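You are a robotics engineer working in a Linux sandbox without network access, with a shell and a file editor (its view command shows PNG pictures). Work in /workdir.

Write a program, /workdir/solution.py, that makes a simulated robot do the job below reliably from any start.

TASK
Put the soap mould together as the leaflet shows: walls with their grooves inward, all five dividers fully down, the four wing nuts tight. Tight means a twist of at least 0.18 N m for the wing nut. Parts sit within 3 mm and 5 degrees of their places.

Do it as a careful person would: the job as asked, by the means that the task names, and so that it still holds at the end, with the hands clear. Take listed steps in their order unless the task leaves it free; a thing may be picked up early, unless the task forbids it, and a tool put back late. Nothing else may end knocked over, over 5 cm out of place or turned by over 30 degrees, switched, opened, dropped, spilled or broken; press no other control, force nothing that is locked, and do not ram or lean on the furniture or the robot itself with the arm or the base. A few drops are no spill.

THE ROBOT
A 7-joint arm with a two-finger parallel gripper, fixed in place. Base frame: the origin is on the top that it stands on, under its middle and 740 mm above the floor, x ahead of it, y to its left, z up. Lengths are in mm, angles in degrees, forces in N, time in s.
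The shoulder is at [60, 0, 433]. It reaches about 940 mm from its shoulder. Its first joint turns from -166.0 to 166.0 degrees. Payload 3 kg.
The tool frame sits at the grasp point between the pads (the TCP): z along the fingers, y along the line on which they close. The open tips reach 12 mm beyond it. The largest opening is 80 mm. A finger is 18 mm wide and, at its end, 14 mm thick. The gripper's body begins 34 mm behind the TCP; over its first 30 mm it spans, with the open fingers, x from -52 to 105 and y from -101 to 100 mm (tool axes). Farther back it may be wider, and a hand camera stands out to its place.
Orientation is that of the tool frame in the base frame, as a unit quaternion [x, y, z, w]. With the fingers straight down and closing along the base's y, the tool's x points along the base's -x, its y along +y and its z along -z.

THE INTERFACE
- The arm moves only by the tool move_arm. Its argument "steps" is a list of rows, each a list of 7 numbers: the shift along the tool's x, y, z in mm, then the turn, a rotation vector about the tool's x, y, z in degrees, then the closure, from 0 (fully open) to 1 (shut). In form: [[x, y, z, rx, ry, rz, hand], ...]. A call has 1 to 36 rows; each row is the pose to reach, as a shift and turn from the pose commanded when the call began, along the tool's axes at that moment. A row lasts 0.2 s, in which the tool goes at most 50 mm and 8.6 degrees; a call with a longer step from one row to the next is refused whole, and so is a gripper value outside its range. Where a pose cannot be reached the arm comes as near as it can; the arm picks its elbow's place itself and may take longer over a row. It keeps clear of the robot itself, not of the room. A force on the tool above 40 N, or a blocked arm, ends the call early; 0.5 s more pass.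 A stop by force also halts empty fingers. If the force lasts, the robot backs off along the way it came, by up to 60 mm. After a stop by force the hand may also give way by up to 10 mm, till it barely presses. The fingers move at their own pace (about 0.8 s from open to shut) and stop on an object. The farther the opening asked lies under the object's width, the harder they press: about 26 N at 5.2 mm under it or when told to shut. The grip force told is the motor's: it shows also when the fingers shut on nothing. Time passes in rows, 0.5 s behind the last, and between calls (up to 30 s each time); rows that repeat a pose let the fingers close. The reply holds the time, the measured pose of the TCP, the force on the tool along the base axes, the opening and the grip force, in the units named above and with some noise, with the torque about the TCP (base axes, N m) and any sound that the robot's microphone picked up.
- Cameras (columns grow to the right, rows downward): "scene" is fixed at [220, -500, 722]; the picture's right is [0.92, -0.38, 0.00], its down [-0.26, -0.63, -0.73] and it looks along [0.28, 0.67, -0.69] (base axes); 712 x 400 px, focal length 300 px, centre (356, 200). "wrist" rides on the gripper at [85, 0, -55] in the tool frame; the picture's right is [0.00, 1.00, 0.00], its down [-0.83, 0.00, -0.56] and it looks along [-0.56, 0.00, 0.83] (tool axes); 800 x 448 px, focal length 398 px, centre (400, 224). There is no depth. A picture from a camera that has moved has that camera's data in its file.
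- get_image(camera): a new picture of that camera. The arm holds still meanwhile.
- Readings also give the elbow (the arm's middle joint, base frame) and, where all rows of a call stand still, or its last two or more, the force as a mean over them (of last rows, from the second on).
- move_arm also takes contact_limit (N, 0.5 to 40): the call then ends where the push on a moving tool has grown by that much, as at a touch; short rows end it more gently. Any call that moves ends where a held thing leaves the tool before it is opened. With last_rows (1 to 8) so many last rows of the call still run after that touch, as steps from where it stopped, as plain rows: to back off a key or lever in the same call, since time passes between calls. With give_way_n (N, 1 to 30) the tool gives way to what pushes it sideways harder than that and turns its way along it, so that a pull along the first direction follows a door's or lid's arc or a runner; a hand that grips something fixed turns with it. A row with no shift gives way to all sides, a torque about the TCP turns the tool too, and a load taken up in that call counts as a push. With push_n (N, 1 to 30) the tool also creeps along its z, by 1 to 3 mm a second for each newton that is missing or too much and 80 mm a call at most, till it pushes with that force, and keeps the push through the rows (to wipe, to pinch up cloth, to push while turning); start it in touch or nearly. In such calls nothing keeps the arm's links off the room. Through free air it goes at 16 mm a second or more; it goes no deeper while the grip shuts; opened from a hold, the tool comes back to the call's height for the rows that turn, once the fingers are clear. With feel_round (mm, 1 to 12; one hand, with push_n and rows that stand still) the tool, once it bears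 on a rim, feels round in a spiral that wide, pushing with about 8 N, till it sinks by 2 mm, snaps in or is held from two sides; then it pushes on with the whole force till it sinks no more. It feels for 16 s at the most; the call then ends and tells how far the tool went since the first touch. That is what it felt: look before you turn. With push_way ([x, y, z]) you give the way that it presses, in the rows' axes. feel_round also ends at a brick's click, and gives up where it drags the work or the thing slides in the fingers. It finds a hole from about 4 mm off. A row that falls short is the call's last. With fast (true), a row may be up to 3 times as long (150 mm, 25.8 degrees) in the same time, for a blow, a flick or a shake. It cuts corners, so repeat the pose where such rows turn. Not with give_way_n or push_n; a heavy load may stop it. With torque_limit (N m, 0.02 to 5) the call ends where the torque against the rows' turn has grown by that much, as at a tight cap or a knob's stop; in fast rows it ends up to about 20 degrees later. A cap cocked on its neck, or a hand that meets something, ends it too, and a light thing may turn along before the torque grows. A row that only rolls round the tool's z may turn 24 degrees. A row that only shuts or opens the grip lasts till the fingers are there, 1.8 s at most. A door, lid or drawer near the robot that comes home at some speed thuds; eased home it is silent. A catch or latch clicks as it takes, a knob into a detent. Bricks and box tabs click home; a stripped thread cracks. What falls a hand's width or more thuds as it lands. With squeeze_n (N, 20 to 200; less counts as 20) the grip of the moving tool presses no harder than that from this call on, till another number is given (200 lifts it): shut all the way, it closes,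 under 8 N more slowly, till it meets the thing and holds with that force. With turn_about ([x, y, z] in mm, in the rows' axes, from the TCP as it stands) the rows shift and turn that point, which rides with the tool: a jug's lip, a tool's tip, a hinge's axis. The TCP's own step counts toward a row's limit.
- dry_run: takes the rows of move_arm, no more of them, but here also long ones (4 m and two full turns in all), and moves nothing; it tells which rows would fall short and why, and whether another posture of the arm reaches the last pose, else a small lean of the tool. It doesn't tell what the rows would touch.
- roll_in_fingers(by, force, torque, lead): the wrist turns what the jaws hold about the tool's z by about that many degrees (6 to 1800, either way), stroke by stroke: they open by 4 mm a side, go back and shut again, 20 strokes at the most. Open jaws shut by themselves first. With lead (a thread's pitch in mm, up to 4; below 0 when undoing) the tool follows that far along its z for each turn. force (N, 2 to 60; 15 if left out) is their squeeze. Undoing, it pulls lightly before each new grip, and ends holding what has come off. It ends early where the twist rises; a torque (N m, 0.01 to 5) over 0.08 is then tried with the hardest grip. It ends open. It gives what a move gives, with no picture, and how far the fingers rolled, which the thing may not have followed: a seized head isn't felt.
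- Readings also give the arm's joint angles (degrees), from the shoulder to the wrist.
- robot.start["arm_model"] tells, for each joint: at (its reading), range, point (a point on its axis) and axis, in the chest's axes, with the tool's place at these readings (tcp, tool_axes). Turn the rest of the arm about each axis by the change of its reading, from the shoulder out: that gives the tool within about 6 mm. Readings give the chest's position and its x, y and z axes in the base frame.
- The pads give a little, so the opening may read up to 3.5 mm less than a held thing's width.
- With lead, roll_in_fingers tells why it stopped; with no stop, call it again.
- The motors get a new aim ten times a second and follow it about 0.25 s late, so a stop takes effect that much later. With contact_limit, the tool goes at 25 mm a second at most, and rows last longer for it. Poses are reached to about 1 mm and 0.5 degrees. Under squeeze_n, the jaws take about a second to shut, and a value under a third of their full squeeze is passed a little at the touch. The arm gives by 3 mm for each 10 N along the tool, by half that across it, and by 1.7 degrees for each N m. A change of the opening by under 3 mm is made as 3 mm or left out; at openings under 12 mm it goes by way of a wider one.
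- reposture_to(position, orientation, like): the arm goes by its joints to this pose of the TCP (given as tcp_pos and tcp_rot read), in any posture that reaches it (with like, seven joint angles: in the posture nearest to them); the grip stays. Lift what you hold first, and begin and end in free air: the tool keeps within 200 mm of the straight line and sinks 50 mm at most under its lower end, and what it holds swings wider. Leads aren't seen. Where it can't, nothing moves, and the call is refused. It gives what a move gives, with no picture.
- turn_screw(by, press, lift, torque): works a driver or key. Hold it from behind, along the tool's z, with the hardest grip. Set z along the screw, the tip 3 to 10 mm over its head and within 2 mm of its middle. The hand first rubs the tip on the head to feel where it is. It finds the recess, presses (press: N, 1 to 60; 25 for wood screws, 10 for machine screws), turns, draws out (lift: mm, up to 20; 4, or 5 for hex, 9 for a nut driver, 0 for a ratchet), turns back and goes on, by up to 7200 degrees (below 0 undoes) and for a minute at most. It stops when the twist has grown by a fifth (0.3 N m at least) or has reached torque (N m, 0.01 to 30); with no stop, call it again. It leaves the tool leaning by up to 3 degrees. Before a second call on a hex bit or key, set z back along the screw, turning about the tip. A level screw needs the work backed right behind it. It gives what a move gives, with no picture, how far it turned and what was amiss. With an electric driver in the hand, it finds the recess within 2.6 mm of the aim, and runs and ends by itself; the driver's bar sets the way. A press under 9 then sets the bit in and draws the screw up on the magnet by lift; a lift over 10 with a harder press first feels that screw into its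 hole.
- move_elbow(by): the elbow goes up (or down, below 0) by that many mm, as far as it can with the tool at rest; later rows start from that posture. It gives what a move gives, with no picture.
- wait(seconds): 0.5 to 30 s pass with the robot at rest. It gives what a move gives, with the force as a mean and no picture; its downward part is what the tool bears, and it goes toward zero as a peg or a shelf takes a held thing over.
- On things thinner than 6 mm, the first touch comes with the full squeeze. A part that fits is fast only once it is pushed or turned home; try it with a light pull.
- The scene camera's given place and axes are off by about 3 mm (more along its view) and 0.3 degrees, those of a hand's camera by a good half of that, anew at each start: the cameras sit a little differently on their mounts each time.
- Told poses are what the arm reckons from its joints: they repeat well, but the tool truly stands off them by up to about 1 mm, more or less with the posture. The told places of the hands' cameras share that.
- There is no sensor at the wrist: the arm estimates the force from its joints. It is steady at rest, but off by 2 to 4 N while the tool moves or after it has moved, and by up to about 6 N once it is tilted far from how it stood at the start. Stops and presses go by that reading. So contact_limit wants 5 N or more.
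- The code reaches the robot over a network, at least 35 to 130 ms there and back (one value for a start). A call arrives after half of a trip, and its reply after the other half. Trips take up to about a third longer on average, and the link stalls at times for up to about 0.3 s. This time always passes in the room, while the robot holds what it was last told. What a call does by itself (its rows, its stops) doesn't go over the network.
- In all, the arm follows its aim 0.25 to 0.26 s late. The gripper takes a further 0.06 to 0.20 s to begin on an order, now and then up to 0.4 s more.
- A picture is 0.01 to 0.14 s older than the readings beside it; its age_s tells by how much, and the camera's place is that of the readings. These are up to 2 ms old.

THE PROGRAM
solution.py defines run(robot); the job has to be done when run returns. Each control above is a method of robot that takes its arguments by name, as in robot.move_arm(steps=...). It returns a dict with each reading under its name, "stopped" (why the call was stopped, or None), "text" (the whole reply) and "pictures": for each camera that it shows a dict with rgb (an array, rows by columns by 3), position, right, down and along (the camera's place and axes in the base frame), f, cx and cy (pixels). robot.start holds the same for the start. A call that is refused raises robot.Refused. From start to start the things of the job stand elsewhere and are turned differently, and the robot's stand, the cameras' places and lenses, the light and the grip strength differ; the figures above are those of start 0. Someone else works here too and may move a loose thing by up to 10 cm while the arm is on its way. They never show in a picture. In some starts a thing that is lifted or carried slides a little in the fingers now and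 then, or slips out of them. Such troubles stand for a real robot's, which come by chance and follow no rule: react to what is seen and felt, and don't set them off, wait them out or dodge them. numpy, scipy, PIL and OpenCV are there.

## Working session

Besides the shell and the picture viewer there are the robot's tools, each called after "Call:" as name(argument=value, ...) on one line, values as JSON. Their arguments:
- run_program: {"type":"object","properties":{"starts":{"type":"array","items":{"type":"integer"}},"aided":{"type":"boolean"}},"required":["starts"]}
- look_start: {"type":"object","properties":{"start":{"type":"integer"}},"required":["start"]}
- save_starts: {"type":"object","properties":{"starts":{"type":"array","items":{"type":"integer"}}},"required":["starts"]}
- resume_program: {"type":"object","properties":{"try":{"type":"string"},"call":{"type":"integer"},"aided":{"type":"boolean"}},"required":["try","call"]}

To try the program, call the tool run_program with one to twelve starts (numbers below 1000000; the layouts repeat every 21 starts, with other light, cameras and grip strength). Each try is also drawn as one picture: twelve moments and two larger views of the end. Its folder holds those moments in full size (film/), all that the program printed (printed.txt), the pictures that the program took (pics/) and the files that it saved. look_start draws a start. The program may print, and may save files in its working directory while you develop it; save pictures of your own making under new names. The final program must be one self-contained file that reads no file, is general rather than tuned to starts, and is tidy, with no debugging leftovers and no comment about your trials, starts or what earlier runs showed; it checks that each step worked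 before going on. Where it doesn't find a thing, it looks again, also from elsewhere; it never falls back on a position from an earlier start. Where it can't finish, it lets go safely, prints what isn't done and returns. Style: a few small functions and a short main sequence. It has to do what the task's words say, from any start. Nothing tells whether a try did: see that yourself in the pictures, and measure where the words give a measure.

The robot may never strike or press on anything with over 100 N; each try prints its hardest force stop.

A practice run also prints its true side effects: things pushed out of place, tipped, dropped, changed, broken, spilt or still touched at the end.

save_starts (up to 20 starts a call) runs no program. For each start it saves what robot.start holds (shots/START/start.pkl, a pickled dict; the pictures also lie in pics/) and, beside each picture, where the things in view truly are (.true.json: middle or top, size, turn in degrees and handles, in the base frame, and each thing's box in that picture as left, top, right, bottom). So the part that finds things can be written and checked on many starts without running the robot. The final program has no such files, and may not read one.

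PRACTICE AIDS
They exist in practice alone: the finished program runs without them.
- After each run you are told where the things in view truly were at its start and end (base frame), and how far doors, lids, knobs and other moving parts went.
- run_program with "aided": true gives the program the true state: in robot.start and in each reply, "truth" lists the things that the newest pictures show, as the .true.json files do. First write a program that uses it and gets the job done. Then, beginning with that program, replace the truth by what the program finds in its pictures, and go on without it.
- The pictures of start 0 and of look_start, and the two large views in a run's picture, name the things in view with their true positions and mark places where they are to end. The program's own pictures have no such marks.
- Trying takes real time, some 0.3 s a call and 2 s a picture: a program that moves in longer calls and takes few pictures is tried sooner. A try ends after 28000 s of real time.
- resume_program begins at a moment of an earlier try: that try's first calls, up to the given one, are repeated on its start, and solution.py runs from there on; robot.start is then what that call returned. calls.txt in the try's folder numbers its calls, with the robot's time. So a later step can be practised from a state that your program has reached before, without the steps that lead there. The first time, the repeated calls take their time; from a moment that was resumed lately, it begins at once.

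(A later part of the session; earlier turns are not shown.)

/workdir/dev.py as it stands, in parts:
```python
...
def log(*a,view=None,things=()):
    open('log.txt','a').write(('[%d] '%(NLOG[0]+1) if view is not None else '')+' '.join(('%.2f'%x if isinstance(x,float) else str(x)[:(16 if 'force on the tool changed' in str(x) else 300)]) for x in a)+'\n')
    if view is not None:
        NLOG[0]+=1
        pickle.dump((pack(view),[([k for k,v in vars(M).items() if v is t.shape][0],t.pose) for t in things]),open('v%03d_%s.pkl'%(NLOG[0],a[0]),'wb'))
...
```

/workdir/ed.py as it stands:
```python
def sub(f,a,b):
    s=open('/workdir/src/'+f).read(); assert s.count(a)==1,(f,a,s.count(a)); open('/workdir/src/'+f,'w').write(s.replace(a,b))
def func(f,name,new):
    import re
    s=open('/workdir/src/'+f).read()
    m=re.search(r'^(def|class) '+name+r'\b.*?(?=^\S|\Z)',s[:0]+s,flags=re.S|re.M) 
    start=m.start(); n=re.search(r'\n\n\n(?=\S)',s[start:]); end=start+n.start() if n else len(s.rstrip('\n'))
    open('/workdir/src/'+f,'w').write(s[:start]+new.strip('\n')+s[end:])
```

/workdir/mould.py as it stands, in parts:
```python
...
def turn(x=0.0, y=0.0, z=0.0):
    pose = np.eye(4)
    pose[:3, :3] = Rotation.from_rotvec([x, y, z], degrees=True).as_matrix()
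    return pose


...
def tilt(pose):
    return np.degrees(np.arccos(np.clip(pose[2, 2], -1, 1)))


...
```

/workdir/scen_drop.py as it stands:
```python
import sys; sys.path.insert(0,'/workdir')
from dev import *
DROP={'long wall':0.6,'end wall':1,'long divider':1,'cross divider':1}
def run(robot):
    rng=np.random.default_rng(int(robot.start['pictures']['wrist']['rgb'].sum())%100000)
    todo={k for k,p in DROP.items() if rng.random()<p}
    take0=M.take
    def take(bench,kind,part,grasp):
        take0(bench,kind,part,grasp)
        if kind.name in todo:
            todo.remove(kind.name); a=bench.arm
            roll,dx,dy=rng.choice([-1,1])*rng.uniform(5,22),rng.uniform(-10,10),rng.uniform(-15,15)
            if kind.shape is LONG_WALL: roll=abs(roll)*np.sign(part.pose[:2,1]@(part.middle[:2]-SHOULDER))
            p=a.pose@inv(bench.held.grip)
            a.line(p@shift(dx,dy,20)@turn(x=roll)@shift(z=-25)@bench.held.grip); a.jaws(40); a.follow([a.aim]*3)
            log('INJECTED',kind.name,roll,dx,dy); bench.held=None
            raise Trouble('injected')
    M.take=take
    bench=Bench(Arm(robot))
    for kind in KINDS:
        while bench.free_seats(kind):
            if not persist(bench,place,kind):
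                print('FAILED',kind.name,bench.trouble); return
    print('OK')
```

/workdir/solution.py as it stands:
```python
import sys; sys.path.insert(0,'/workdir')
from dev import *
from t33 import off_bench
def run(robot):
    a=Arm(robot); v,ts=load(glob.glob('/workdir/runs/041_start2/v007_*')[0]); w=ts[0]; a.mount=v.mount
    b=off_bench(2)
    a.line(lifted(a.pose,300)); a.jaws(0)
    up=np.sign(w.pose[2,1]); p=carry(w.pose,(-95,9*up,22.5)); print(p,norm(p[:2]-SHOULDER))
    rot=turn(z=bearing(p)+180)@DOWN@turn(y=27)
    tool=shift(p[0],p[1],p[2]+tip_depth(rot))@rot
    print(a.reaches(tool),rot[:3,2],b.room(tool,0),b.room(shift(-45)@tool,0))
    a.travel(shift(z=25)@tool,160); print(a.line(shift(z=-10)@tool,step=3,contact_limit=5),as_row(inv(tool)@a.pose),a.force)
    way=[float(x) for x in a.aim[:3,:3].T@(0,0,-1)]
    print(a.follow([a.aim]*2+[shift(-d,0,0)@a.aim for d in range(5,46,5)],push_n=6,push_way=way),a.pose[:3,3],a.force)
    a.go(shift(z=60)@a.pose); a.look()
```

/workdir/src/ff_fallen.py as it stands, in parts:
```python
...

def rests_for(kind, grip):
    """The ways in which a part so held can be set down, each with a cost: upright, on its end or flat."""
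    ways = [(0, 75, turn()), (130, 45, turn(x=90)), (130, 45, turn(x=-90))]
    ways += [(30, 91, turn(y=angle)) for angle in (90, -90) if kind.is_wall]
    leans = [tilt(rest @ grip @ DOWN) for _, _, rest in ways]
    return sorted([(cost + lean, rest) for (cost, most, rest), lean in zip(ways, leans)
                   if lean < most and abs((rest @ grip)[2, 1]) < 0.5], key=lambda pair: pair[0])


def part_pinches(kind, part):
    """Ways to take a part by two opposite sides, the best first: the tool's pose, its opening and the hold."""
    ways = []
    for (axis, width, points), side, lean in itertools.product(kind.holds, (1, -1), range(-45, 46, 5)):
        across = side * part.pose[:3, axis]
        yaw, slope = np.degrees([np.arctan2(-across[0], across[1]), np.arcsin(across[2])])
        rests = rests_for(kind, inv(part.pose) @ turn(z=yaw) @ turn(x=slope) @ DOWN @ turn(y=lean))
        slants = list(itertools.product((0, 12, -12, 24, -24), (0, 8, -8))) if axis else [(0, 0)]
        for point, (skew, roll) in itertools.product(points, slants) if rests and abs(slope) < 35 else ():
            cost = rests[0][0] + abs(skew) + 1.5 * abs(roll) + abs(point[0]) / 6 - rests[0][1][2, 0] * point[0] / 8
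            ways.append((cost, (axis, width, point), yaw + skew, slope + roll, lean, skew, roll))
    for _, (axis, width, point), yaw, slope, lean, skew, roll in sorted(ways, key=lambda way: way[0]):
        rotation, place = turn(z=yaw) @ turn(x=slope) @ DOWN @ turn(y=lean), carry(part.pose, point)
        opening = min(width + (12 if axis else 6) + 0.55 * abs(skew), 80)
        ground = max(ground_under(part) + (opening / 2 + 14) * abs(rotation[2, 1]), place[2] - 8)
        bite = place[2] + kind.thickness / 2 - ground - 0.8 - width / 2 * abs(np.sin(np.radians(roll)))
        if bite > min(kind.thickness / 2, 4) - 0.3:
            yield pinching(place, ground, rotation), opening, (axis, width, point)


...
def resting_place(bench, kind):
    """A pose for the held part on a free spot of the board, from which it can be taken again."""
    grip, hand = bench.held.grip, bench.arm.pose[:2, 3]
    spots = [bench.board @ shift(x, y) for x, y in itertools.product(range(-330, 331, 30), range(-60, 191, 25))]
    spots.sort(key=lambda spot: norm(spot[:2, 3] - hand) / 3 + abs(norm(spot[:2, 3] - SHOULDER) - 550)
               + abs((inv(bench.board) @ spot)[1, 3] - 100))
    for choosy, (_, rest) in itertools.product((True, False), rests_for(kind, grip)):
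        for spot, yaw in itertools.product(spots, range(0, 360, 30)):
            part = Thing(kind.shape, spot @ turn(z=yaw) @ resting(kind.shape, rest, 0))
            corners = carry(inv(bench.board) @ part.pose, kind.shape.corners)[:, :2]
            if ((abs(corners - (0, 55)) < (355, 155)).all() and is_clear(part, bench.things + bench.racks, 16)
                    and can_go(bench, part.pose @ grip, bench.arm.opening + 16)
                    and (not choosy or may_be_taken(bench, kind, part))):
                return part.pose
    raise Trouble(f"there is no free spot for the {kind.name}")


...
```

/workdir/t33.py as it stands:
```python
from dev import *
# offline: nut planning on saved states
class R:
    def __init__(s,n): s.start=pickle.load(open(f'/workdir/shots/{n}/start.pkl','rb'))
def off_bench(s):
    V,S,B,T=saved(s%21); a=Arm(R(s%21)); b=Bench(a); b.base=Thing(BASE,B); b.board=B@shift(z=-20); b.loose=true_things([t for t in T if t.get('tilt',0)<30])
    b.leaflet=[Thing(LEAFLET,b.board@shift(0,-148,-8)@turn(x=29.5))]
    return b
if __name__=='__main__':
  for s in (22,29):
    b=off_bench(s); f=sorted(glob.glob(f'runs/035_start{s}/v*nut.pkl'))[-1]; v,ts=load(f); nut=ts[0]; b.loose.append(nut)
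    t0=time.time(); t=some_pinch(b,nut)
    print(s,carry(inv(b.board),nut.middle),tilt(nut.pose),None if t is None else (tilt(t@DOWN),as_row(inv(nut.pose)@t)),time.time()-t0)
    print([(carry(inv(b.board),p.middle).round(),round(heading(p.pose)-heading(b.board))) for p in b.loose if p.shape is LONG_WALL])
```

```bash
cd /workdir; cat src/g_nuts.py; sed -n 78,92p src/b_vision.py
```

```text
# ---------------------------------------------------------------- wing nuts

WING_TIPS = np.array([0.0, 0.0, 11.5])
WING_SPAN = 32.0


def look_at_nut(bench, nut):
    """Measures the nut from close by."""
    others = [thing for thing in bench.things if thing is not nut]
    views = bench.look_round(nut.middle, 220, 3, nut)
    spots = specks(views, nut.middle, 40, nut.middle[2], others, 1)
    found, score = fit_nut(spots[0][0], views, others) if spots else (None, 0)
    log("nut", score, found and (found.middle - nut.middle, tilt(found.pose), found.pose[2, 0]), view=views[-1], things=[found or nut])
    if score < 0.33:
        raise Trouble("a wing nut is not where it was")
    nut.pose = found.pose


def upright_pinch(bench, nut):
    """The tool's pose that takes a standing nut by its wing tips beside the finished mould, or None."""
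    also = [Thing(kind.shape, bench.base.pose @ seat) for kind in KINDS for seat in bench.free_seats(kind)]
    tools = [shift(*carry(nut.pose, (0, 0, 15.5))) @ turn(z=heading(nut.pose) + yaw) @ DOWN for yaw in (90, -90)]
    tools.sort(key=lambda tool: -bench.room(tool, 44, nut, also))
    return next((tool for tool in tools if tilt(nut.pose) < 12 and can_go(bench, tool, 44, nut, also)), None)


def least_tilt(grip):
    """How near to upright a nut so held can come on the board, before the hand touches it."""
    return tilt(grip @ DOWN) - (35 if grip[2, 0] < 0 else 46)


def tip_pinches(nut, worst=180):
    """Tool poses that take a lying nut by its wing tips, those first that let it be stood up."""
    ways = [turn(z=heading(nut.pose) + yaw) @ DOWN @ turn(y=lean) for yaw in (90, -90) for lean in range(-34, 48, 3)]
    ways = [(least_tilt(inv(nut.pose) @ way), way) for way in ways]
    for least, way in sorted(ways, key=lambda pair: max(pair[0], 22) + tilt(pair[1] @ DOWN) / 20):
        if least < worst and abs(nut.pose[2, 0]) < 0.26 and tilt(nut.pose) > 12:
            yield pinching(carry(nut.pose, WING_TIPS), ground_under(nut), way)


def other_pinches(nut):
    """Tool poses that take a nut across its boss or, in a tight place, in any other way."""
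    yaws = sorted(range(0, 360, 15), key=lambda yaw: abs(wrap(2 * yaw)))
    for aside, lean, yaw in itertools.product((0, 5, -5), (0, 15, -15, 28, -28), yaws):
        rotation = turn(z=heading(nut.pose) + yaw) @ DOWN @ turn(y=lean)
        yield pinching(carry(nut.pose, (0, 0, 6)) + aside * rotation[:3, 0], ground_under(nut), rotation)


def nut_places(bench, nut, yaws):
    """Free places on the board, turned from outward by the yaws; those near the nut and far from the edge first."""
    spots = [bench.board @ shift(x, y) for y in (135, 150, 165, 180) for x in range(-300, 301, 25)]
    spots = [spot for spot in spots
             if all(other.shape.depth(carry(inv(other.pose), spot[None, :3, 3]))[0] > 42
                    for other in bench.things + bench.racks)]
    costs = [norm(spot[:2, 3] - nut.middle[:2]) / 100 + abs((inv(bench.board) @ spot)[1, 3] - 145) / 25 for spot in spots]
    places = [(cost + extra, spot @ turn(z=90 + yaw)) for cost, spot in zip(costs, spots) for yaw, extra in yaws]
    return [place for _, place in sorted(places, key=lambda pair: pair[0])]


def standing_place(bench, nut):
    """A pose for the held nut from which it drops onto its foot, on a spot where it can be taken again; or None."""
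    grip, side = bench.held.grip, np.sign(nut.pose[2, 1])
    places = nut_places(bench, nut, [(yaw, abs(abs(yaw) - 90) / 30) for yaw in range(-150, 181, 30)])
    for angle in range(0, 41, 4):
        rest = resting(NUT, turn(x=side * angle), 1.5)
        tool = rest @ grip
        if min(tool[2, 3] - tip_depth(tool), carry(tool, HAND.corners)[:, 2].min() - 1) > 1:
            for place in places:
                nuts = (Thing(NUT, shift(*bench.board[:2, 1] * -3) @ place @ turn(z=yaw)) for yaw in (-15, 15))
                if can_go(bench, place @ tool, 46) and all(upright_pinch(bench, nut) is not None for nut in nuts):
                    return place @ rest
    return None


def lying_place(bench, nut, by_tips):
    """A pose for the held nut on a free spot, where the hand can lean well over it next time."""
    grip, places = bench.held.grip, nut_places(bench, nut, [(yaw, abs(yaw) / 30) for yaw in range(-150, 181, 30)])
    rotation = turn(z=-np.degrees(np.arctan2(nut.pose[1, 2], nut.pose[0, 2]))) @ shift(*-nut.pose[:3, 3]) @ nut.pose
    flat = resting(NUT, turn(z=90) @ turn(x=99), 0)
    for choosy, angle in itertools.product((True, False), (tilt(nut.pose) - 99, 20, 0) if by_tips else (0,)):
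        rest = resting(NUT, turn(y=-angle) @ rotation, 1.5)
        rest = shift(z=max(1.5 + tip_depth(rest @ grip) - (rest @ grip)[2, 3], 0)) @ rest
        for place in places:
            if can_go(bench, place @ rest @ grip, 46):
                if not choosy or any(can_go(bench, tool, 52) for tool in tip_pinches(Thing(NUT, place @ flat), 25)):
                    return place @ rest
    raise Trouble("no free spot for a wing nut")


def carry_low(bench, goal, via=()):
    """Carries the held nut to goal, by way of the points via and no higher than the things on the way need."""
    arm = bench.arm
    turns = [arm.aim] + arm.arc(goal)[0]
    corners = np.array([arm.aim[:2, 3], *via, goal[:2, 3]])
    marks = np.cumsum([0, *norm(np.diff(corners, axis=0), axis=1) + 1])
    shares, poses = np.linspace(0, 1, len(turns) + int(marks[-1] / 30) + 1), []
    for share in shares:
        index, rest = divmod(share * (len(turns) - 1), 1)
        poses.append(between(turns[int(index)], turns[min(int(index) + 1, len(turns) - 1)], rest))
        poses[-1][:3, 3] = *(np.interp(share * marks[-1], marks, values) for values in corners.T), 0
    for height in np.arange(min(arm.aim[2, 3], goal[2, 3]), CRUISE, 15):
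        way = [shift(z=height) @ pose for pose in poses]
        if all(bench.room(pose, arm.opening, margin=12) > 10 for pose in way) and arm.reaches(*way):
            log("low", height, len(way), round(marks[-1]))
            arm.go(way[0])
            arm.go(*way[1:])
            return arm.go(goal, contact_limit=10)
    log("NOT LOW")
    arm.travel(goal)


def see_nut(bench):
    """Measures how a nut sits that is held by its wing tips; returns the picture and the nut in it."""
    arm, held = bench.arm, bench.held
    view = arm.look()
    guesses = [Thing(NUT, view.tool @ inv(held.grip) @ shift(*WING_TIPS) @ turn(x=angle) @ shift(*-WING_TIPS))
               for angle in (0, 15, -15, 35, -35)]
    nut, score = ranked(guesses, [view], (2, 3, 3, 15, 5, 5), reaches=(10, 8, 6, 4, 3, 2, 2))[0]
    log("held nut", score, as_row(held.grip @ inv(view.tool) @ nut.pose), view=view, things=[nut])
    if score < 0.4 or arm.opening < WING_SPAN - 4:
        raise Trouble("a wing nut has slipped in the fingers")
    held.grip = inv(nut.pose) @ view.tool
    return view, nut


def some_pinch(bench, nut):
    tools = itertools.chain(tip_pinches(nut), other_pinches(nut))
    return next((tool for tool in tools if can_go(bench, tool, 44, nut)), None)


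def turn_up(bench, nut, tool):
    """Takes a nut and sets it down on a free spot, standing if the hand can lean far enough."""
    log("pick", tilt(tool @ DOWN), least_tilt(inv(nut.pose) @ tool))
    pinch(bench, nut, tool, 44, True)
    pose = standing_place(bench, nut)
    pose = lying_place(bench, nut, bench.arm.opening > WING_SPAN - 4) if pose is None else pose
    log("set down", tilt(pose), tilt(pose @ bench.held.grip @ DOWN), carry(inv(bench.board), pose[:3, 3]))
    carry_low(bench, shift(z=20) @ pose @ bench.held.grip)
    return set_down(bench, pose)


def stand_nut(bench, nut):
    """Turns the nut until it stands where it can be taken from above; returns it so, or None if it is out of reach."""
    for _ in range(7):
        look_at_nut(bench, nut)
        if upright_pinch(bench, nut) is not None:
            return nut
        tool = some_pinch(bench, nut)
        if tool is None:
            log("NO PINCH")
            return None
        nut = turn_up(bench, nut, tool)
    raise Trouble("a wing nut does not stand up")


def stand_nuts(bench):
    """Stands the nuts up while the walls are not yet in the hand's way."""
    for nut in sorted(bench.nuts, key=lambda nut: -carry(inv(bench.board), nut.middle)[1]):
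        if upright_pinch(bench, nut) is None:
            stand_nut(bench, nut)


# ---------------------------------------------------------------- screwing

STROKE_END = 30.0
GRIP_HEIGHT = 15.5


class Spindle:
    """Poses of the tool on a stud's axis, by the angle that the arm's last joint has turned."""

    def __init__(self, bench, stud):
        self.arm, self.place = bench.arm, carry(bench.base.pose, (*stud, WALL_HEIGHT + GRIP_HEIGHT))
        self.side, self.angle = bearing(self.place), STROKE_END - 180

    def pose(self, angle):
        return shift(*self.place) @ turn(z=self.side - angle) @ DOWN

    def spin(self, angle, step, **options):
        """Turns the tool to that angle at the height where it is."""
        angles = np.linspace(self.angle, angle, int(abs(angle - self.angle) / step) + 2)[1:]
        rise = shift(z=self.arm.aim[2, 3] - self.place[2])
        stopped = self.arm.follow([rise @ self.pose(between) for between in angles], **options)
        middle = (self.angle + angle) / 2
        self.angle = middle + as_row(inv(self.pose(middle)) @ self.arm.pose)[5]
        return stopped


def start_nut(bench, stud):
    """Sets the held nut over the stud and starts it on the thread."""
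    arm, held = bench.arm, bench.held
    spindle = Spindle(bench, stud)
    yaw = heading(spindle.pose(spindle.angle) @ inv(held.grip)) - heading(bench.base.pose)
    seat = shift(*stud) @ turn(z=yaw)
    beside = bench.base.pose @ shift(0.45 * stud[0], 0, STUD_HEIGHT + 8) @ seat @ held.grip
    corner = carry(bench.base.pose, (1.45 * stud[0], carry(inv(bench.base.pose), arm.pose[:3, 3])[1], 0))
    if arm.reaches(beside):
        carry_low(bench, beside, [corner[:2]])
    for attempt in range(10):
        hover(bench, seat, STUD_HEIGHT + 8, see_nut)
        top = bench.base.pose @ shift(z=STUD_HEIGHT) @ spiral(attempt) @ seat @ held.grip
        arm.settle(shift(z=3) @ top, tolerance=0.3)
        stopped = arm.line(shift(z=-9) @ top, step=2, contact_limit=6)
        log("stud", attempt, stopped, as_row(inv(top) @ arm.pose), arm.force)
        if arm.pose[2, 3] < top[2, 3] - 3.5:
            break
    else:
        raise Trouble("a wing nut does not go on its stud")
    nut = arm.pose @ inv(held.grip)
    arm.follow([nut @ turn(z=-angle) @ held.grip for angle in range(8, 161, 8)], push_n=4)
    log("started", (inv(top) @ arm.pose)[:3, 3], arm.force, arm.opening)
    bench.held = None
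    bench.seated.append((NUT, inv(bench.base.pose) @ arm.pose @ inv(held.grip)))
    arm.jaws(44)
    arm.go(shift(z=30) @ arm.aim)


def nut_on(bench, stud):
    """Looks at the nut on a stud; returns its pose on the base."""
    arm, spindle = bench.arm, Spindle(bench, stud)
    others = [(shape, pose) for shape, pose in bench.seated if shape is not NUT or norm(pose[:2, 3] - stud) > 10]
    for side, angle in enumerate((0, -90, -150)):
        if side or norm(arm.pose[:2, 3] - spindle.place[:2]) > 10:
            arm.travel(shift(z=40) @ spindle.pose(angle))
        view, old = arm.look(), bench.base.pose
        if bench.refit_mould([view]) < 0.3:
            bench.base.pose = old
            raise Trouble("the mould is not where it was")
        guesses = [Thing(NUT, bench.base.pose @ shift(*stud, WALL_HEIGHT + height) @ turn(z=yaw))
                   for height in (0, 3.5, 7) for yaw in range(0, 180, 15)]
        mould = [bench.base] + [Thing(shape, bench.base.pose @ pose) for shape, pose in others]
        nut, score = ranked(guesses, [view], (0.5, 0.5, 3, 1, 1, 15), mould, (8, 6, 4, 3, 2, 2))[0]
        log("nut on", score, as_row(inv(bench.base.pose @ shift(*stud, WALL_HEIGHT)) @ nut.pose), view=view, things=mould + [nut])
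        if score > 0.36:
            bench.seated = others + [(NUT, inv(bench.base.pose) @ nut.pose)]
            return bench.seated[-1][1]
    bench.seated = others
    raise Trouble("a wing nut is not on its stud")


def feels_tight(spindle):
    """Turns on in small steps, until the twist is clearly high or clearly low."""
    twists = []
    while spindle.angle < STROKE_END + 70:
        spindle.spin(spindle.angle + 4, 5)
        twists.append(spindle.arm.reply["torque"][2])
        if len(twists) > 1 and (np.mean(twists[-2:]) < 0.17 or np.mean(twists[-2:]) > 0.6):
            break
        if len(twists) > 3 and np.mean(twists[-4:]) > 0.42:
            break
    log("twists", np.array(twists), spindle.arm.opening)
    return len(twists) > 1 and np.mean(twists[-2:]) > 0.33


def tighten(bench, stud):
    """Screws the nut down by half turns, with the fingers across its boss and between its wings."""
    arm, nut = bench.arm, nut_on(bench, stud)
    spindle = Spindle(bench, stud)
    phase = (spindle.side - heading(bench.base.pose @ nut) - STROKE_END) % 180 + STROKE_END - 180
    arm.travel(shift(z=30) @ spindle.pose(phase), 0)
    arm.go(spindle.pose(phase), contact_limit=8)
    spindle.angle = phase
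    for stroke in range(24):
        arm.jaws(0)
        if not 9 < arm.opening < 16:
            raise Trouble("the fingers missed a wing nut on its stud")
        tight = False
        while not tight and spindle.angle < STROKE_END - 2:
            tight = spindle.spin(STROKE_END, 10, torque_limit=0.35) and feels_tight(spindle)
        arm.jaws(42)
        if tight:
            log("tight", stroke)
            return arm.go(shift(z=30) @ arm.aim)
        arm.checked(spindle.spin(spindle.angle - 180, 22))
    raise Trouble("a wing nut does not get tight")


def fasten(bench, stud):
    """Puts a wing nut on the stud and tightens it."""
    if not any(shape is NUT and norm(pose[:2, 3] - stud) < 10 for shape, pose in bench.seated):
        place = carry(bench.base.pose, (*stud, 0))
        nuts = sorted(bench.nuts, key=lambda nut: norm(nut.middle - place) + tilt(nut.pose) * 5)
        nut = next(filter(None, (stand_nut(bench, nut) for nut in nuts)), None)
        if nut is None:
            raise Trouble("a wing nut is missing or out of reach")
        pinch(bench, nut, upright_pinch(bench, nut), 44, False)
        start_nut(bench, stud)
    tighten(bench, stud)
    if nut_on(bench, stud)[2, 3] > WALL_HEIGHT + 2:
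        raise Trouble("a wing nut is not down on the wall")
        along = self.project(carry(thing.pose, points + tangents * 0.1)) - pixels
        seen = ~thing.shape.hides(points, eye) & (norm(np.cross(unit(points - eye), tangents), axis=1) > 0.2)
        if not bare:
            seen[seen] = self.clear(placed[seen], [f for f in self.fingers if f.shape is not thing.shape])
            seen[seen] = self.clear(placed[seen], [other for other in others if other is not thing], skin=0.4)
        along = unit(along[seen])
        return points[seen], pixels[seen], np.c_[-along[:, 1], along[:, 0]]

    def contrast(self, pixels, normals, reach):
        """Offsets along the normals, how steeply the light changes there, and how clear a step that is (0 to 1)."""
        offsets = np.arange(-reach - 4, reach + 4.1, 0.5)
        tangents = np.c_[normals[:, 1], -normals[:, 0]]
        grid = (pixels[:, None, None] + offsets[None, :, None, None] * normals[:, None, None]
                + np.array([-1.5, 0, 1.5])[None, None, :, None] * tangents[:, None, None])
        light = self.sample(grid, self.light).mean(2)
```

```bash
cd /workdir; cat t52.py; echo ------; cat t44.py; echo -----; cat t45.py; echo -----; cat brief.py; echo ----; cat ed.py; echo ---; cat summ3.py
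```

```text
from t45 import *
from t44 import chain
C=list(CASES[:3])+[(1,1,-206,2,0,-49,8),(15,1,-198,-4,0,-48,8),(4,1,-255,-4,0,-48,8),(0,2,202,21,90,35,8),(17,0,345,30,90,90,8)]
for c in C:
    b,kind,part=case(*c)
    if c[1]==2: b.loose.append(Thing(kind.shape,b.board@shift(221,30)@turn(z=90))); b.seated.pop(); print('twin',plan_grasp(b,kind,b.loose[-1]) is not None)
    print(c,kind.name,part.middle,part.pose[:3,2]@b.board[:3,:3]*10,flush=True); chain(b,kind,part)
    if part in b.loose:
        flat=abs(part.pose[2,1])>.9; t0=time.time()
        print('   sweep',next(((carry(inv(part.pose),t[:3,3]),round(tilt(t@DOWN)),w@b.board[:3,:3]) for t,w in sweeps(b,kind,part,flat) if all(can_go(b,shift(*w*s)@t,0,part) for s in (0,1,.33,.66))),None),'%.0fs'%(time.time()-t0))
------
from t45 import *
def chain(b,kind,part):
    for step in range(4):
        t0=time.time(); plan=plan_grasp(b,kind,part)
        if plan: print('   take',as_row(plan[0].grip)[:3],'lean %.0f'%tilt(plan[0].way(part)[2]@DOWN),'%.1fs'%(time.time()-t0)); return
        got=next(((t,o,h) for t,o,h in part_pinches(kind,part) if can_go(b,t,o,part)),None)
        if got is None: print('   NO PINCH %.1fs'%(time.time()-t0)); return
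        t,o,h=got; t1=time.time(); b.loose.remove(part); b.held=Held(kind.shape,inv(part.pose)@t); g0=b.held.grip; square_up(b.held,h[0],h[2]); b.arm.pose=t; b.arm.opening=h[1]
        try: pose=resting_place(b,kind)
        except Trouble as e: print('   ',e,time.time()-t1); return
        old=part; part=Thing(kind.shape,pose); b.loose.append(part)
        print('   pinch',h[0],h[2],'open %.0f lean %.0f'%(o,tilt(t@DOWN)),'turn %.0f'%norm(as_row(inv(g0)@b.held.grip)[3:]),'%.1fs'%(t1-t0),'->',carry(inv(b.board),part.middle),pose[2,:3],'lean %.0f'%tilt(pose@b.held.grip@DOWN),'%.1fs'%(time.time()-t1),flush=True)
if __name__=='__main__':
  for c in CASES:
    b,kind,part=case(*c); print(c,kind.name,part.middle,flush=True); chain(b,kind,part)
-----
from dev import *
from t33 import off_bench
from collections import Counter
M.log=lambda *a,**k:None
np.set_printoptions(precision=0)
def racks(b): b.racks=[Thing(RACK,p.pose@shift(s*k.rack)) for k in KINDS for s in (-1,1) for p in b.loose if p.shape is k.shape and k.rack]
def case(s,k,x,y,yaw,roll,ground):
    b=off_bench(s); racks(b); kind=KINDS[k]
    for kk in KINDS[:k]:
        b.loose=[p for p in b.loose if p.shape is not kk.shape]; b.seated+=[(kk.shape,q) for q in kk.seats]
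    part=Thing(kind.shape,shift(z=-8)@b.board@shift(x,y)@turn(z=yaw)@resting(kind.shape,turn(x=roll),ground))
    b.seated+=[(kind.shape,q) for q in kind.seats[1:]]; b.loose=[p for p in b.loose if not overlap(p,part) and p.shape is not kind.shape]+[part]
    return b,kind,part
CASES=((2,0,400,110,75.7,95,0),(17,0,300,35,90,-90,8),(4,0,300,35,90,90,8),(4,1,-255,-58,0,90,20),(15,1,-255,-58,0,-90,20),(4,2,255,30,90,90,8),(15,2,195,30,90,-90,20),(4,3,-255,140,0,-90,8),(15,3,-255,40,0,90,20),(1,3,-255,40,0,40,8))
if __name__=='__main__':
  for c in CASES:
    b,kind,part=case(*c); C=Counter()
    for t,o,h in part_pinches(kind,part):
        if not b.arm.chain.may_reach(t): C['far']+=1; continue
        if b.room(t,o,part,(),2)<=1.5:
            hand=Thing(HAND,t); fs=[Thing(JAWS[side],t@shift(y=side*o/2)) for side in (-1,1)]
            if hand.bounds[0][2]-8<1.5: C['hand low']+=1; continue
            for nm,piece in (('hand',hand),('fing',fs[0]),('fing',fs[1])):
                hit=[th for th in [*b.things,*b.leaflet,*b.racks,PLINTH] if (piece is hand or th is not part) and near(piece,th,2) and distance(piece,th)<=1.5]
                if hit: C[nm+'-'+([k for k,v in vars(M).items() if v is hit[0].shape]+['plinth'])[0]]+=1; break
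            continue
        if not b.arm.reaches(t): C['no ik']+=1; continue
        if not b.arm.reaches(shift(z=115)@t): C['no ik above']+=1; continue
        if not b.admits(shift(z=115)@t,t): C['wrist']+=1; continue
        C['ok']+=1
        if C['ok']>10: break
    print(c,kind.name,part.middle,dict(C),flush=True)
-----
import sys,glob,re
skip=('speck','marks','mould','held ','follow','mount','base','closed','pregrasp','seated','down 0','touch','low ','nut ','stud','started','twists','set down')
for d in sorted(glob.glob(f'runs/{sys.argv[1]}*')):
    print('==',d); seen=set()
    for i,l in enumerate(open(d+'/log.txt').read().split('\n')):
        b=re.sub(r'^\[\d+\] ','',l)
        if b.startswith(skip) or not b: continue
        if b.startswith('found'):
            odd=[x for x in eval(b[b.index('['):]) if x[1]>5 or x[0]<0.55]
            if not odd: continue
            l=b[:b.index('[')]+str(odd)
        key=re.sub(r'[-\d. ]+','',l)
        if b.startswith(('found','TROUBLE','fallen')) and 'injected' not in b and key in seen and len(sys.argv)<3: continue
        if 'INJ' in b: seen=set()
        seen.add(key)
        print(i+1,re.sub(r'the arm was stopped: stopped in row|; the commanded pose is now the measured one|\.0\b','',re.sub(' +',' ',l))[:150])
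----
def sub(f,a,b):
    s=open('/workdir/src/'+f).read(); assert s.count(a)==1,(f,a,s.count(a)); open('/workdir/src/'+f,'w').write(s.replace(a,b))
def func(f,name,new):
    import re
    s=open('/workdir/src/'+f).read()
    m=re.search(r'^(def|class) '+name+r'\b.*?(?=^\S|\Z)',s[:0]+s,flags=re.S|re.M) 
    start=m.start(); n=re.search(r'\n\n\n(?=\S)',s[start:]); end=start+n.start() if n else len(s.rstrip('\n'))
    open('/workdir/src/'+f,'w').write(s[:start]+new.strip('\n')+s[end:])
---
import sys,glob,re
for d in sorted(glob.glob(f'runs/{sys.argv[1]}_start*'),key=lambda d:int(d.split('start')[1])):
    L=open(d+'/log.txt').read().split('\n')
    picks=sum(l.startswith('pick') for l in L)
    downs=''.join(l.split()[1] for l in L if l.startswith('down'))
    studs=''.join(l.split()[1] for l in L if l.startswith('stud'))
    lows=[l.split()[1].split('.')[0] if l.startswith('low') else 'X' for l in L if l.startswith(('low','NOT LOW'))]
    print('==',d[5:],'picks',picks,'downs',downs,'studs',studs,'tight',[int(l.split()[1]) for l in L if l.startswith('tight')],'low',' '.join(lows),'|',open(d+'/printed.txt').read()[-150:].strip())
    for i,l in enumerate(L):
        if l.startswith(('TROUBLE','REPOST','STILL','NO PINCH','levelled')): print('   ',i+1,re.sub(r'the arm was stopped: stopped in row|; the commanded pose is now the measured one|TROUBLE ','',l)[:150])
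```

```bash
cd /workdir; cat > e1.py <<'EOF'
from ed import *
func('ff_fallen.py','rests_for','''
RESTS = [(0, 75, turn()), (30, 91, turn(y=90)), (30, 91, turn(y=-90)), (130, 45, turn(x=90)), (130, 45, turn(x=-90))]


def rests_for(kind, grip):
    """The ways in which a part so held can be set down, each with a cost: upright, on its end or flat."""
    ways = []
    for cost, most, rest in RESTS:
        tool = rest @ grip
        steady = abs(rest[2, 0]) < 0.5 or kind.is_wall and tool[2, 3] + kind.shape.corners[:, 0].max() > 60
        if steady and abs(tool[2, 1]) < 0.5 and tilt(tool @ DOWN) < most:
            ways.append((cost + tilt(tool @ DOWN), rest))
    return sorted(ways, key=lambda pair: pair[0])
''')
sub('ff_fallen.py','''        rests = rests_for(kind, inv(part.pose) @ turn(z=yaw) @ turn(x=slope) @ DOWN @ turn(y=lean))
        slants = list(itertools.product((0, 12, -12, 24, -24), (0, 8, -8))) if axis else [(0, 0)]
        for point, (skew, roll) in itertools.product(points, slants) if rests and abs(slope) < 35 else ():
            cost = rests[0][0] + abs(skew) + 1.5 * abs(roll) + abs(point[0]) / 6 - rests[0][1][2, 0] * point[0] / 8
            ways.append((cost, (axis, width, point), yaw + skew, slope + roll, lean, skew, roll))
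''','''        grip = inv(part.pose) @ turn(z=yaw) @ turn(x=slope) @ DOWN @ turn(y=lean)
        slants = list(itertools.product((0, 12, -12, 24, -24), (0, 8, -8))) if axis else [(0, 0)]
        for point in points if abs(slope) < 35 else ():
            grip[:3, 3] = point
            for (cost, rest), (skew, roll) in itertools.product(rests_for(kind, grip)[:1], slants):
                cost += abs(skew) + 1.5 * abs(roll) + abs(point[0]) / 6 - rest[2, 0] * point[0] / 8
                ways.append((cost, (axis, width, point), yaw + skew, slope + roll, lean, skew, roll))
''')
sub('ff_fallen.py','range(-60, 191, 25))]','range(-63, 188, 25))]')
EOF
python e1.py; time python t52.py
```

```text
(2, 0, 400, 110, 75.7, 95, 0) long wall [900.   5.  11.] [10. -2. -1.]
   NO PINCH 0.5s
   sweep (array([ 0., 24., 20.]), 27, array([-78.,  20.,   0.])) 0s
(17, 0, 300, 35, 90, -90, 8) long wall [850. 180.  17.] [-10.   0.   0.]
   pinch 2 [-108.    0.   22.] open 57 lean 31 turn 8 0.1s -> [  0. 137. 122.] [-1.  0.  0.] lean 60 0.2s
   take [ 0.  0. 35.] lean 90 0.0s
(4, 0, 300, 35, 90, 90, 8) long wall [686. 516.  17.] [10. -0.  0.]
   pinch 2 [108.   0.  22.] open 64 lean 17 turn 14 0.7s -> [ 30. 187.   9.] [0. 1. 0.] lean 14 0.2s
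   pinch 2 [84.  0. 22.] open 57 lean 40 turn 0 0.1s -> [ 60. 137. 122.] [1. 0. 0.] lean 50 0.3s
   take [ 0.  0. 35.] lean 90 0.0s
(1, 1, -206, 2, 0, -49, 8) end wall [383. -33.  26.] [0. 8. 7.]
   take [35.  0. 37.] lean 30 0.6s
   sweep None 0s
(15, 1, -198, -4, 0, -48, 8) end wall [ 136. -291.   26.] [-0.  7.  7.]
   take [35.  0. 37.] lean 34 0.3s
   sweep None 0s
(4, 1, -255, -4, 0, -48, 8) end wall [322.  96.  26.] [0. 7. 7.]
   NO PINCH 0.6s
   sweep (array([-86.,  -8.,  29.]), 36, array([59.,  0.,  0.])) 0s
twin False
(0, 2, 202, 21, 90, 35, 8) long divider [702. -84.  34.] [ 6. -0.  8.]
   NO PINCH 1.3s
   sweep (array([117.,   6.,  30.]), 14, array([  0., -84.,   0.])) 0s
(17, 0, 345, 30, 90, 90, 8) long wall [895. 175.  17.] [10. -0.  0.]
   NO PINCH 0.5s
   sweep (array([-49.,  24.,  10.]), 27, array([-69., -40.,   0.])) 0s
real	0m7.319s
user	0m7.279s
sys	0m0.157s
```

```bash
cd /workdir; cat > brief.py <<'EOF'
import sys,glob,re
skip=('speck','marks','mould','held ','follow','mount','base','closed','pregrasp','seated','down 0','touch','low ','nut ','stud','started','twists','set down','close','cover','lowered','again','swung')
for d in sorted(glob.glob(f'runs/{sys.argv[1]}*')):
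    print('==',d); seen=set()
    for i,l in enumerate(open(d+'/log.txt').read().split('\n')):
        b=re.sub(r'^\[\d+\] ','',l)
        if b.startswith(skip) or not b: continue
        if b.startswith('found'):
            w=b[:b.index('[')].split()
            if int(w[-1])<5 and float(w[-2])>0.55: continue
        if b.startswith('spots') and int(b.split()[3])<40: continue
        key=re.sub(r'[-\d. ]+','',l)
        if b.startswith(('TROUBLE',)) and ('injected' in b or key in seen and len(sys.argv)<3): continue
        if 'INJ' in b: seen=set()
        seen.add(key)
        print(i+1,re.sub(r'the arm was stopped: stopped in row|; the commanded pose is now the measured one|\.0\b','',re.sub(' +',' ',l))[:130])
EOF
python -c "import dev"; cp scen_drop.py solution.py
```

```text
(no output)
```

Call:
run_program(starts=[2,0,1,8,15,4])

```text
start 2: the program ran to its end; ended at 978 s after 374 calls; force stops 0; side effects: none; picture: runs/044_start2/film.png
truly, at the start (base frame, mm): long wall middle [900.0, 5.0, 13.0], turned 79.0 degrees; end wall middle [245.0, -137.0, 31.0], turned 180.0 degrees; long wall middle [776.0, -34.0, 31.0], turned -83.0 degrees; end wall middle [245.0, -185.0, 31.0], turned 180.0 degrees; long divider middle [718.0, -75.0, 39.0], turned -90.0 degrees; long divider middle [673.0, -75.0, 39.0], turned -90.0 degrees; cross divider middle [245.0, -89.0, 39.0], turned 180.0 degrees; cross divider middle [245.0, -44.0, 39.0], turned 180.0 degrees; cross divider middle [245.0, 1.0, 39.0], turned 180.0 degrees; wing nut middle [510.0, 75.0, 14.0], turned 83.0 degrees; wing nut middle [707.0, 71.0, 13.0], turned -121.0 degrees; wing nut middle [640.0, 77.0, 13.0], turned 102.0 degrees; wing nut middle [439.0, 34.0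, 13.0], turned -115.0 degrees; soap mould board middle [500.0, -50.0, 10.0], turned 180.0 degrees; mould base middle [500.0, -105.0, 48.0], turned 180.0 degrees
truly, at the end (base frame, mm): long wall middle [882.0, 15.0, 9.0], turned 90.0 degrees; end wall middle [245.0, -137.0, 31.0], turned -180.0 degrees; long wall middle [500.0, -177.0, 51.0], turned 0.0 degrees; end wall middle [245.0, -185.0, 31.0], turned -180.0 degrees; long divider middle [718.0, -75.0, 39.0], turned -90.0 degrees; long divider middle [673.0, -75.0, 39.0], turned -90.0 degrees; cross divider middle [245.0, -89.0, 39.0], turned -180.0 degrees; cross divider middle [245.0, -44.0, 39.0], turned -180.0 degrees; cross divider middle [245.0, 1.0, 39.0], turned -180.0 degrees; wing nut middle [707.0, 71.0, 13.0], turned -121.0 degrees; wing nut middle [439.0, 34.0, 13.0], turned -115.0 degrees; soap mould board middle [500.0, -50.0, 10.0], turned -180.0 degrees; mould base middle [500.0, -105.0, 48.0], turned -180.0 degrees
FAILED long wall a part is not where it was

start 0: the program ran to its end; ended at 630 s after 272 calls; force stops 3, the hardest at 77 N; side effects: mould side1 is still touched; picture: runs/044_start0/film.png
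truly, at the start (base frame, mm): long wall middle [874.0, -16.0, 29.0], turned 123.0 degrees; end wall middle [245.0, -137.0, 31.0], turned -180.0 degrees; long wall middle [770.0, -75.0, 31.0], turned -90.0 degrees; end wall middle [245.0, -185.0, 31.0], turned -180.0 degrees; long divider middle [718.0, -75.0, 39.0], turned -90.0 degrees; long divider middle [673.0, -75.0, 39.0], turned -90.0 degrees; cross divider middle [245.0, -89.0, 39.0], turned 180.0 degrees; cross divider middle [245.0, -44.0, 39.0], turned -180.0 degrees; cross divider middle [245.0, 1.0, 39.0], turned -180.0 degrees; wing nut middle [402.0, 22.0, 14.0], turned 172.0 degrees; wing nut middle [365.0, 58.0, 13.0], turned -124.0 degrees; wing nut middle [595.0, 63.0, 13.0], turned -171.0 degrees; soap mould board middle [500.0, -50.0, 10.0], turned -180.0 degrees; mould base middle [500.0, -105.0, 48.0], turned -180.0 degrees
truly, at the end (base frame, mm): long wall middle [500.0, -177.0, 51.0], turned 0.0 degrees; end wall middle [245.0, -137.0, 31.0], turned -180.0 degrees; long wall middle [647.0, 55.0, 130.0], turned -19.0 degrees; end wall middle [245.0, -185.0, 31.0], turned -180.0 degrees; long divider middle [718.0, -75.0, 39.0], turned -90.0 degrees; long divider middle [673.0, -75.0, 39.0], turned -90.0 degrees; cross divider middle [245.0, -89.0, 39.0], turned -180.0 degrees; cross divider middle [245.0, -44.0, 39.0], turned -180.0 degrees; cross divider middle [245.0, 1.0, 39.0], turned -180.0 degrees; wing nut middle [403.0, 21.0, 14.0], turned 172.0 degrees; wing nut middle [365.0, 58.0, 13.0], turned -124.0 degrees; wing nut middle [595.0, 63.0, 13.0], turned -171.0 degrees; soap mould board middle [500.0, -50.0, 10.0], turned -180.0 degrees; mould base middle [500.0, -105.0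, 48.0], turned 180.0 degrees
FAILED long wall the arm was stopped: stopped in row 6: the force on the tool passed its limit at 50 N (the readings are from after the stop); the commanded pose is now the measured one

start 1: the program ran to its end; ended at 593 s after 264 calls; force stops 0; side effects: none; picture: runs/044_start1/film.png
truly, at the start (base frame, mm): long wall middle [750.0, -429.0, 31.0], turned 36.0 degrees; end wall middle [324.0, -22.0, 31.0], turned 135.0 degrees; long wall middle [739.0, -350.0, 31.0], turned -135.0 degrees; end wall middle [290.0, -56.0, 31.0], turned 135.0 degrees; long divider middle [702.0, -313.0, 39.0], turned -135.0 degrees; long divider middle [670.0, -281.0, 39.0], turned -135.0 degrees; cross divider middle [358.0, 11.0, 39.0], turned 135.0 degrees; cross divider middle [390.0, 43.0, 39.0], turned 135.0 degrees; cross divider middle [421.0, 75.0, 39.0], turned 135.0 degrees; wing nut middle [787.0, -166.0, 14.0], turned -76.0 degrees; wing nut middle [806.0, -223.0, 14.0], turned 138.0 degrees; wing nut middle [624.0, -46.0, 13.0], turned -74.0 degrees; leaflet middle [295.0, -365.0, 133.0], turned 124.0 degrees; mould base middle [527.0, -180.0, 48.0], turned 135.0 degrees; soap mould board middle [566.0, -141.0, 10.0], turned 135.0 degrees
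truly, at the end (base frame, mm): long wall middle [578.0, -129.0, 51.0], turned 135.0 degrees; end wall middle [371.0, -43.0, 21.0], turned 136.0 degrees; long wall middle [477.0, -231.0, 51.0], turned -45.0 degrees; end wall middle [598.0, -250.0, 51.0], turned 45.0 degrees; long divider middle [702.0, -313.0, 39.0], turned -135.0 degrees; long divider middle [670.0, -281.0, 39.0], turned -135.0 degrees; cross divider middle [358.0, 11.0, 39.0], turned 135.0 degrees; cross divider middle [390.0, 43.0, 39.0], turned 135.0 degrees; cross divider middle [421.0, 75.0, 39.0], turned 135.0 degrees; wing nut middle [787.0, -165.0, 14.0], turned -76.0 degrees; wing nut middle [805.0, -223.0, 14.0], turned 138.0 degrees; wing nut middle [749.0, -101.0, 12.0], turned 94.0 degrees; wing nut middle [624.0, -46.0, 13.0], turned -74.0 degrees; soap mould board middle [566.0, -141.0, 10.0], turned 135.0 degrees; mould base middle [527.0, -180.0, 48.0], turned 135.0 degrees; leaflet middle [295.0, -365.0, 133.0], turned 124.0 degrees
FAILED end wall a end wall is missing or cannot be gripped

start 8: the program ran to its end; ended at 643 s after 281 calls; force stops 0; side effects: none; picture: runs/044_start8/film.png
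truly, at the start (base frame, mm): long wall middle [853.0, 245.0, 31.0], turned 104.0 degrees; end wall middle [245.0, 163.0, 31.0], turned 180.0 degrees; long wall middle [770.0, 225.0, 31.0], turned -90.0 degrees; end wall middle [245.0, 115.0, 31.0], turned 180.0 degrees; long divider middle [718.0, 225.0, 39.0], turned -90.0 degrees; long divider middle [673.0, 225.0, 39.0], turned -90.0 degrees; cross divider middle [245.0, 211.0, 39.0], turned 180.0 degrees; cross divider middle [245.0, 256.0, 39.0], turned -180.0 degrees; cross divider middle [245.0, 301.0, 39.0], turned -180.0 degrees; wing nut middle [397.0, 369.0, 14.0], turned -162.0 degrees; wing nut middle [600.0, 319.0, 14.0], turned 161.0 degrees; wing nut middle [386.0, 323.0, 13.0], turned 32.0 degrees; wing nut middle [517.0, 391.0, 13.0], turned -177.0 degrees
truly, at the end (base frame, mm): long wall middle [501.0, 267.0, 51.0], turned -180.0 degrees; end wall middle [600.0, 197.0, 51.0], turned 90.0 degrees; long wall middle [501.0, 123.0, 51.0], turned 0.0 degrees; end wall middle [274.0, 121.0, 41.0], turned 177.0 degrees; long divider middle [718.0, 225.0, 39.0], turned -90.0 degrees; long divider middle [673.0, 225.0, 39.0], turned -90.0 degrees; cross divider middle [245.0, 211.0, 39.0], turned 180.0 degrees; cross divider middle [245.0, 256.0, 39.0], turned 180.0 degrees; cross divider middle [245.0, 301.0, 39.0], turned 180.0 degrees; wing nut middle [396.0, 369.0, 14.0], turned -162.0 degrees; wing nut middle [601.0, 319.0, 14.0], turned 161.0 degrees; wing nut middle [386.0, 323.0, 13.0], turned 32.0 degrees; wing nut middle [517.0, 391.0, 13.0], turned -177.0 degrees; soap mould board middle [500.0, 250.0, 10.0], turned 180.0 degrees; mould base middle [500.0, 195.0, 48.0], turned 180.0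 degrees; leaflet middle [507.0, -79.0, 133.0], turned 170.0 degrees
FAILED end wall a end wall is missing or cannot be gripped

start 15: the program ran to its end; ended at 1049 s after 510 calls; force stops 0; side effects: none; picture: runs/044_start15/film.png
truly, at the start (base frame, mm): long wall middle [614.0, -617.0, 30.0], turned -166.0 degrees; end wall middle [76.0, -270.0, 31.0], turned 135.0 degrees; long wall middle [492.0, -597.0, 31.0], turned -135.0 degrees; end wall middle [43.0, -304.0, 31.0], turned 135.0 degrees; long divider middle [455.0, -561.0, 39.0], turned -135.0 degrees; long divider middle [423.0, -529.0, 39.0], turned -135.0 degrees; cross divider middle [110.0, -236.0, 39.0], turned 135.0 degrees; cross divider middle [142.0, -204.0, 39.0], turned 135.0 degrees; cross divider middle [174.0, -172.0, 39.0], turned 135.0 degrees; wing nut middle [516.0, -416.0, 14.0], turned 132.0 degrees; wing nut middle [378.0, -251.0, 14.0], turned 41.0 degrees; wing nut middle [384.0, -302.0, 13.0], turned 177.0 degrees; wing nut middle [437.0, -333.0, 13.0], turned -144.0 degrees; mould base middle [279.0, -428.0, 48.0], turned 135.0 degrees; soap mould board middle [318.0, -389.0, 10.0], turned 135.0 degrees; leaflet middle [62.0, -676.0, 133.0], turned 138.0 degrees
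truly, at the end (base frame, mm): long wall middle [331.0, -377.0, 51.0], turned 135.0 degrees; end wall middle [210.0, -358.0, 51.0], turned -135.0 degrees; long wall middle [229.0, -479.0, 51.0], turned -45.0 degrees; end wall middle [350.0, -498.0, 51.0], turned 45.0 degrees; long divider middle [265.0, -443.0, 59.0], turned 135.0 degrees; long divider middle [295.0, -413.0, 59.0], turned 135.0 degrees; cross divider middle [247.0, -394.0, 59.0], turned 45.0 degrees; cross divider middle [314.0, -462.0, 59.0], turned 45.0 degrees; cross divider middle [280.0, -428.0, 59.0], turned 45.0 degrees; wing nut middle [515.0, -415.0, 14.0], turned 132.0 degrees; wing nut middle [378.0, -250.0, 14.0], turned 41.0 degrees; wing nut middle [383.0, -303.0, 14.0], turned 175.0 degrees; wing nut middle [439.0, -333.0, 14.0], turned -143.0 degrees; mould base middle [280.0, -427.0, 48.0], turned 135.0 degrees; soap mould board middle [318.0, -388.0, 10.0], turned 135.0 degrees; leaflet middle [62.0, -676.0, 133.0], turned 138.0 degrees
OK

start 4: the program ran to its end; ended at 606 s after 276 calls; force stops 0; side effects: none; picture: runs/044_start4/film.png
truly, at the start (base frame, mm): long wall middle [699.0, 568.0, 31.0], turned -23.0 degrees; end wall middle [341.0, 76.0, 31.0], turned -135.0 degrees; long wall middle [668.0, 491.0, 31.0], turned -45.0 degrees; end wall middle [375.0, 42.0, 31.0], turned -135.0 degrees; long divider middle [632.0, 455.0, 39.0], turned -45.0 degrees; long divider middle [600.0, 423.0, 39.0], turned -45.0 degrees; cross divider middle [307.0, 110.0, 39.0], turned -135.0 degrees; cross divider middle [275.0, 142.0, 39.0], turned -135.0 degrees; cross divider middle [243.0, 174.0, 39.0], turned -135.0 degrees; wing nut middle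 [518.0, 552.0, 14.0], turned 110.0 degrees; wing nut middle [424.0, 451.0, 14.0], turned -58.0 degrees; wing nut middle [332.0, 300.0, 13.0], turned 60.0 degrees; wing nut middle [373.0, 421.0, 13.0], turned 17.0 degrees; soap mould board middle [460.0, 318.0, 10.0], turned -135.0 degrees; mould base middle [499.0, 279.0, 48.0], turned -135.0 degrees
truly, at the end (base frame, mm): long wall middle [448.0, 331.0, 51.0], turned -135.0 degrees; end wall middle [380.0, 74.0, 28.0], turned -135.0 degrees; long wall middle [550.0, 229.0, 51.0], turned 45.0 degrees; end wall middle [376.0, 41.0, 31.0], turned -135.0 degrees; long divider middle [632.0, 455.0, 39.0], turned -45.0 degrees; long divider middle [600.0, 423.0, 39.0], turned -45.0 degrees; cross divider middle [307.0, 110.0, 39.0], turned -135.0 degrees; cross divider middle [275.0, 142.0, 39.0], turned -135.0 degrees; cross divider middle [243.0, 174.0, 39.0], turned -135.0 degrees; wing nut middle [517.0, 553.0, 14.0], turned 110.0 degrees; wing nut middle [424.0, 450.0, 14.0], turned -58.0 degrees; wing nut middle [332.0, 300.0, 13.0], turned 60.0 degrees; wing nut middle [373.0, 421.0, 13.0], turned 17.0 degrees; soap mould board middle [460.0, 318.0, 10.0], turned -135.0 degrees; mould base middle [499.0, 279.0, 48.0], turned -135.0 degrees; leaflet middle [671.0, 46.0, 133.0], turned -150.0 degrees
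FAILED end wall a end wall is missing or cannot be gripped
```

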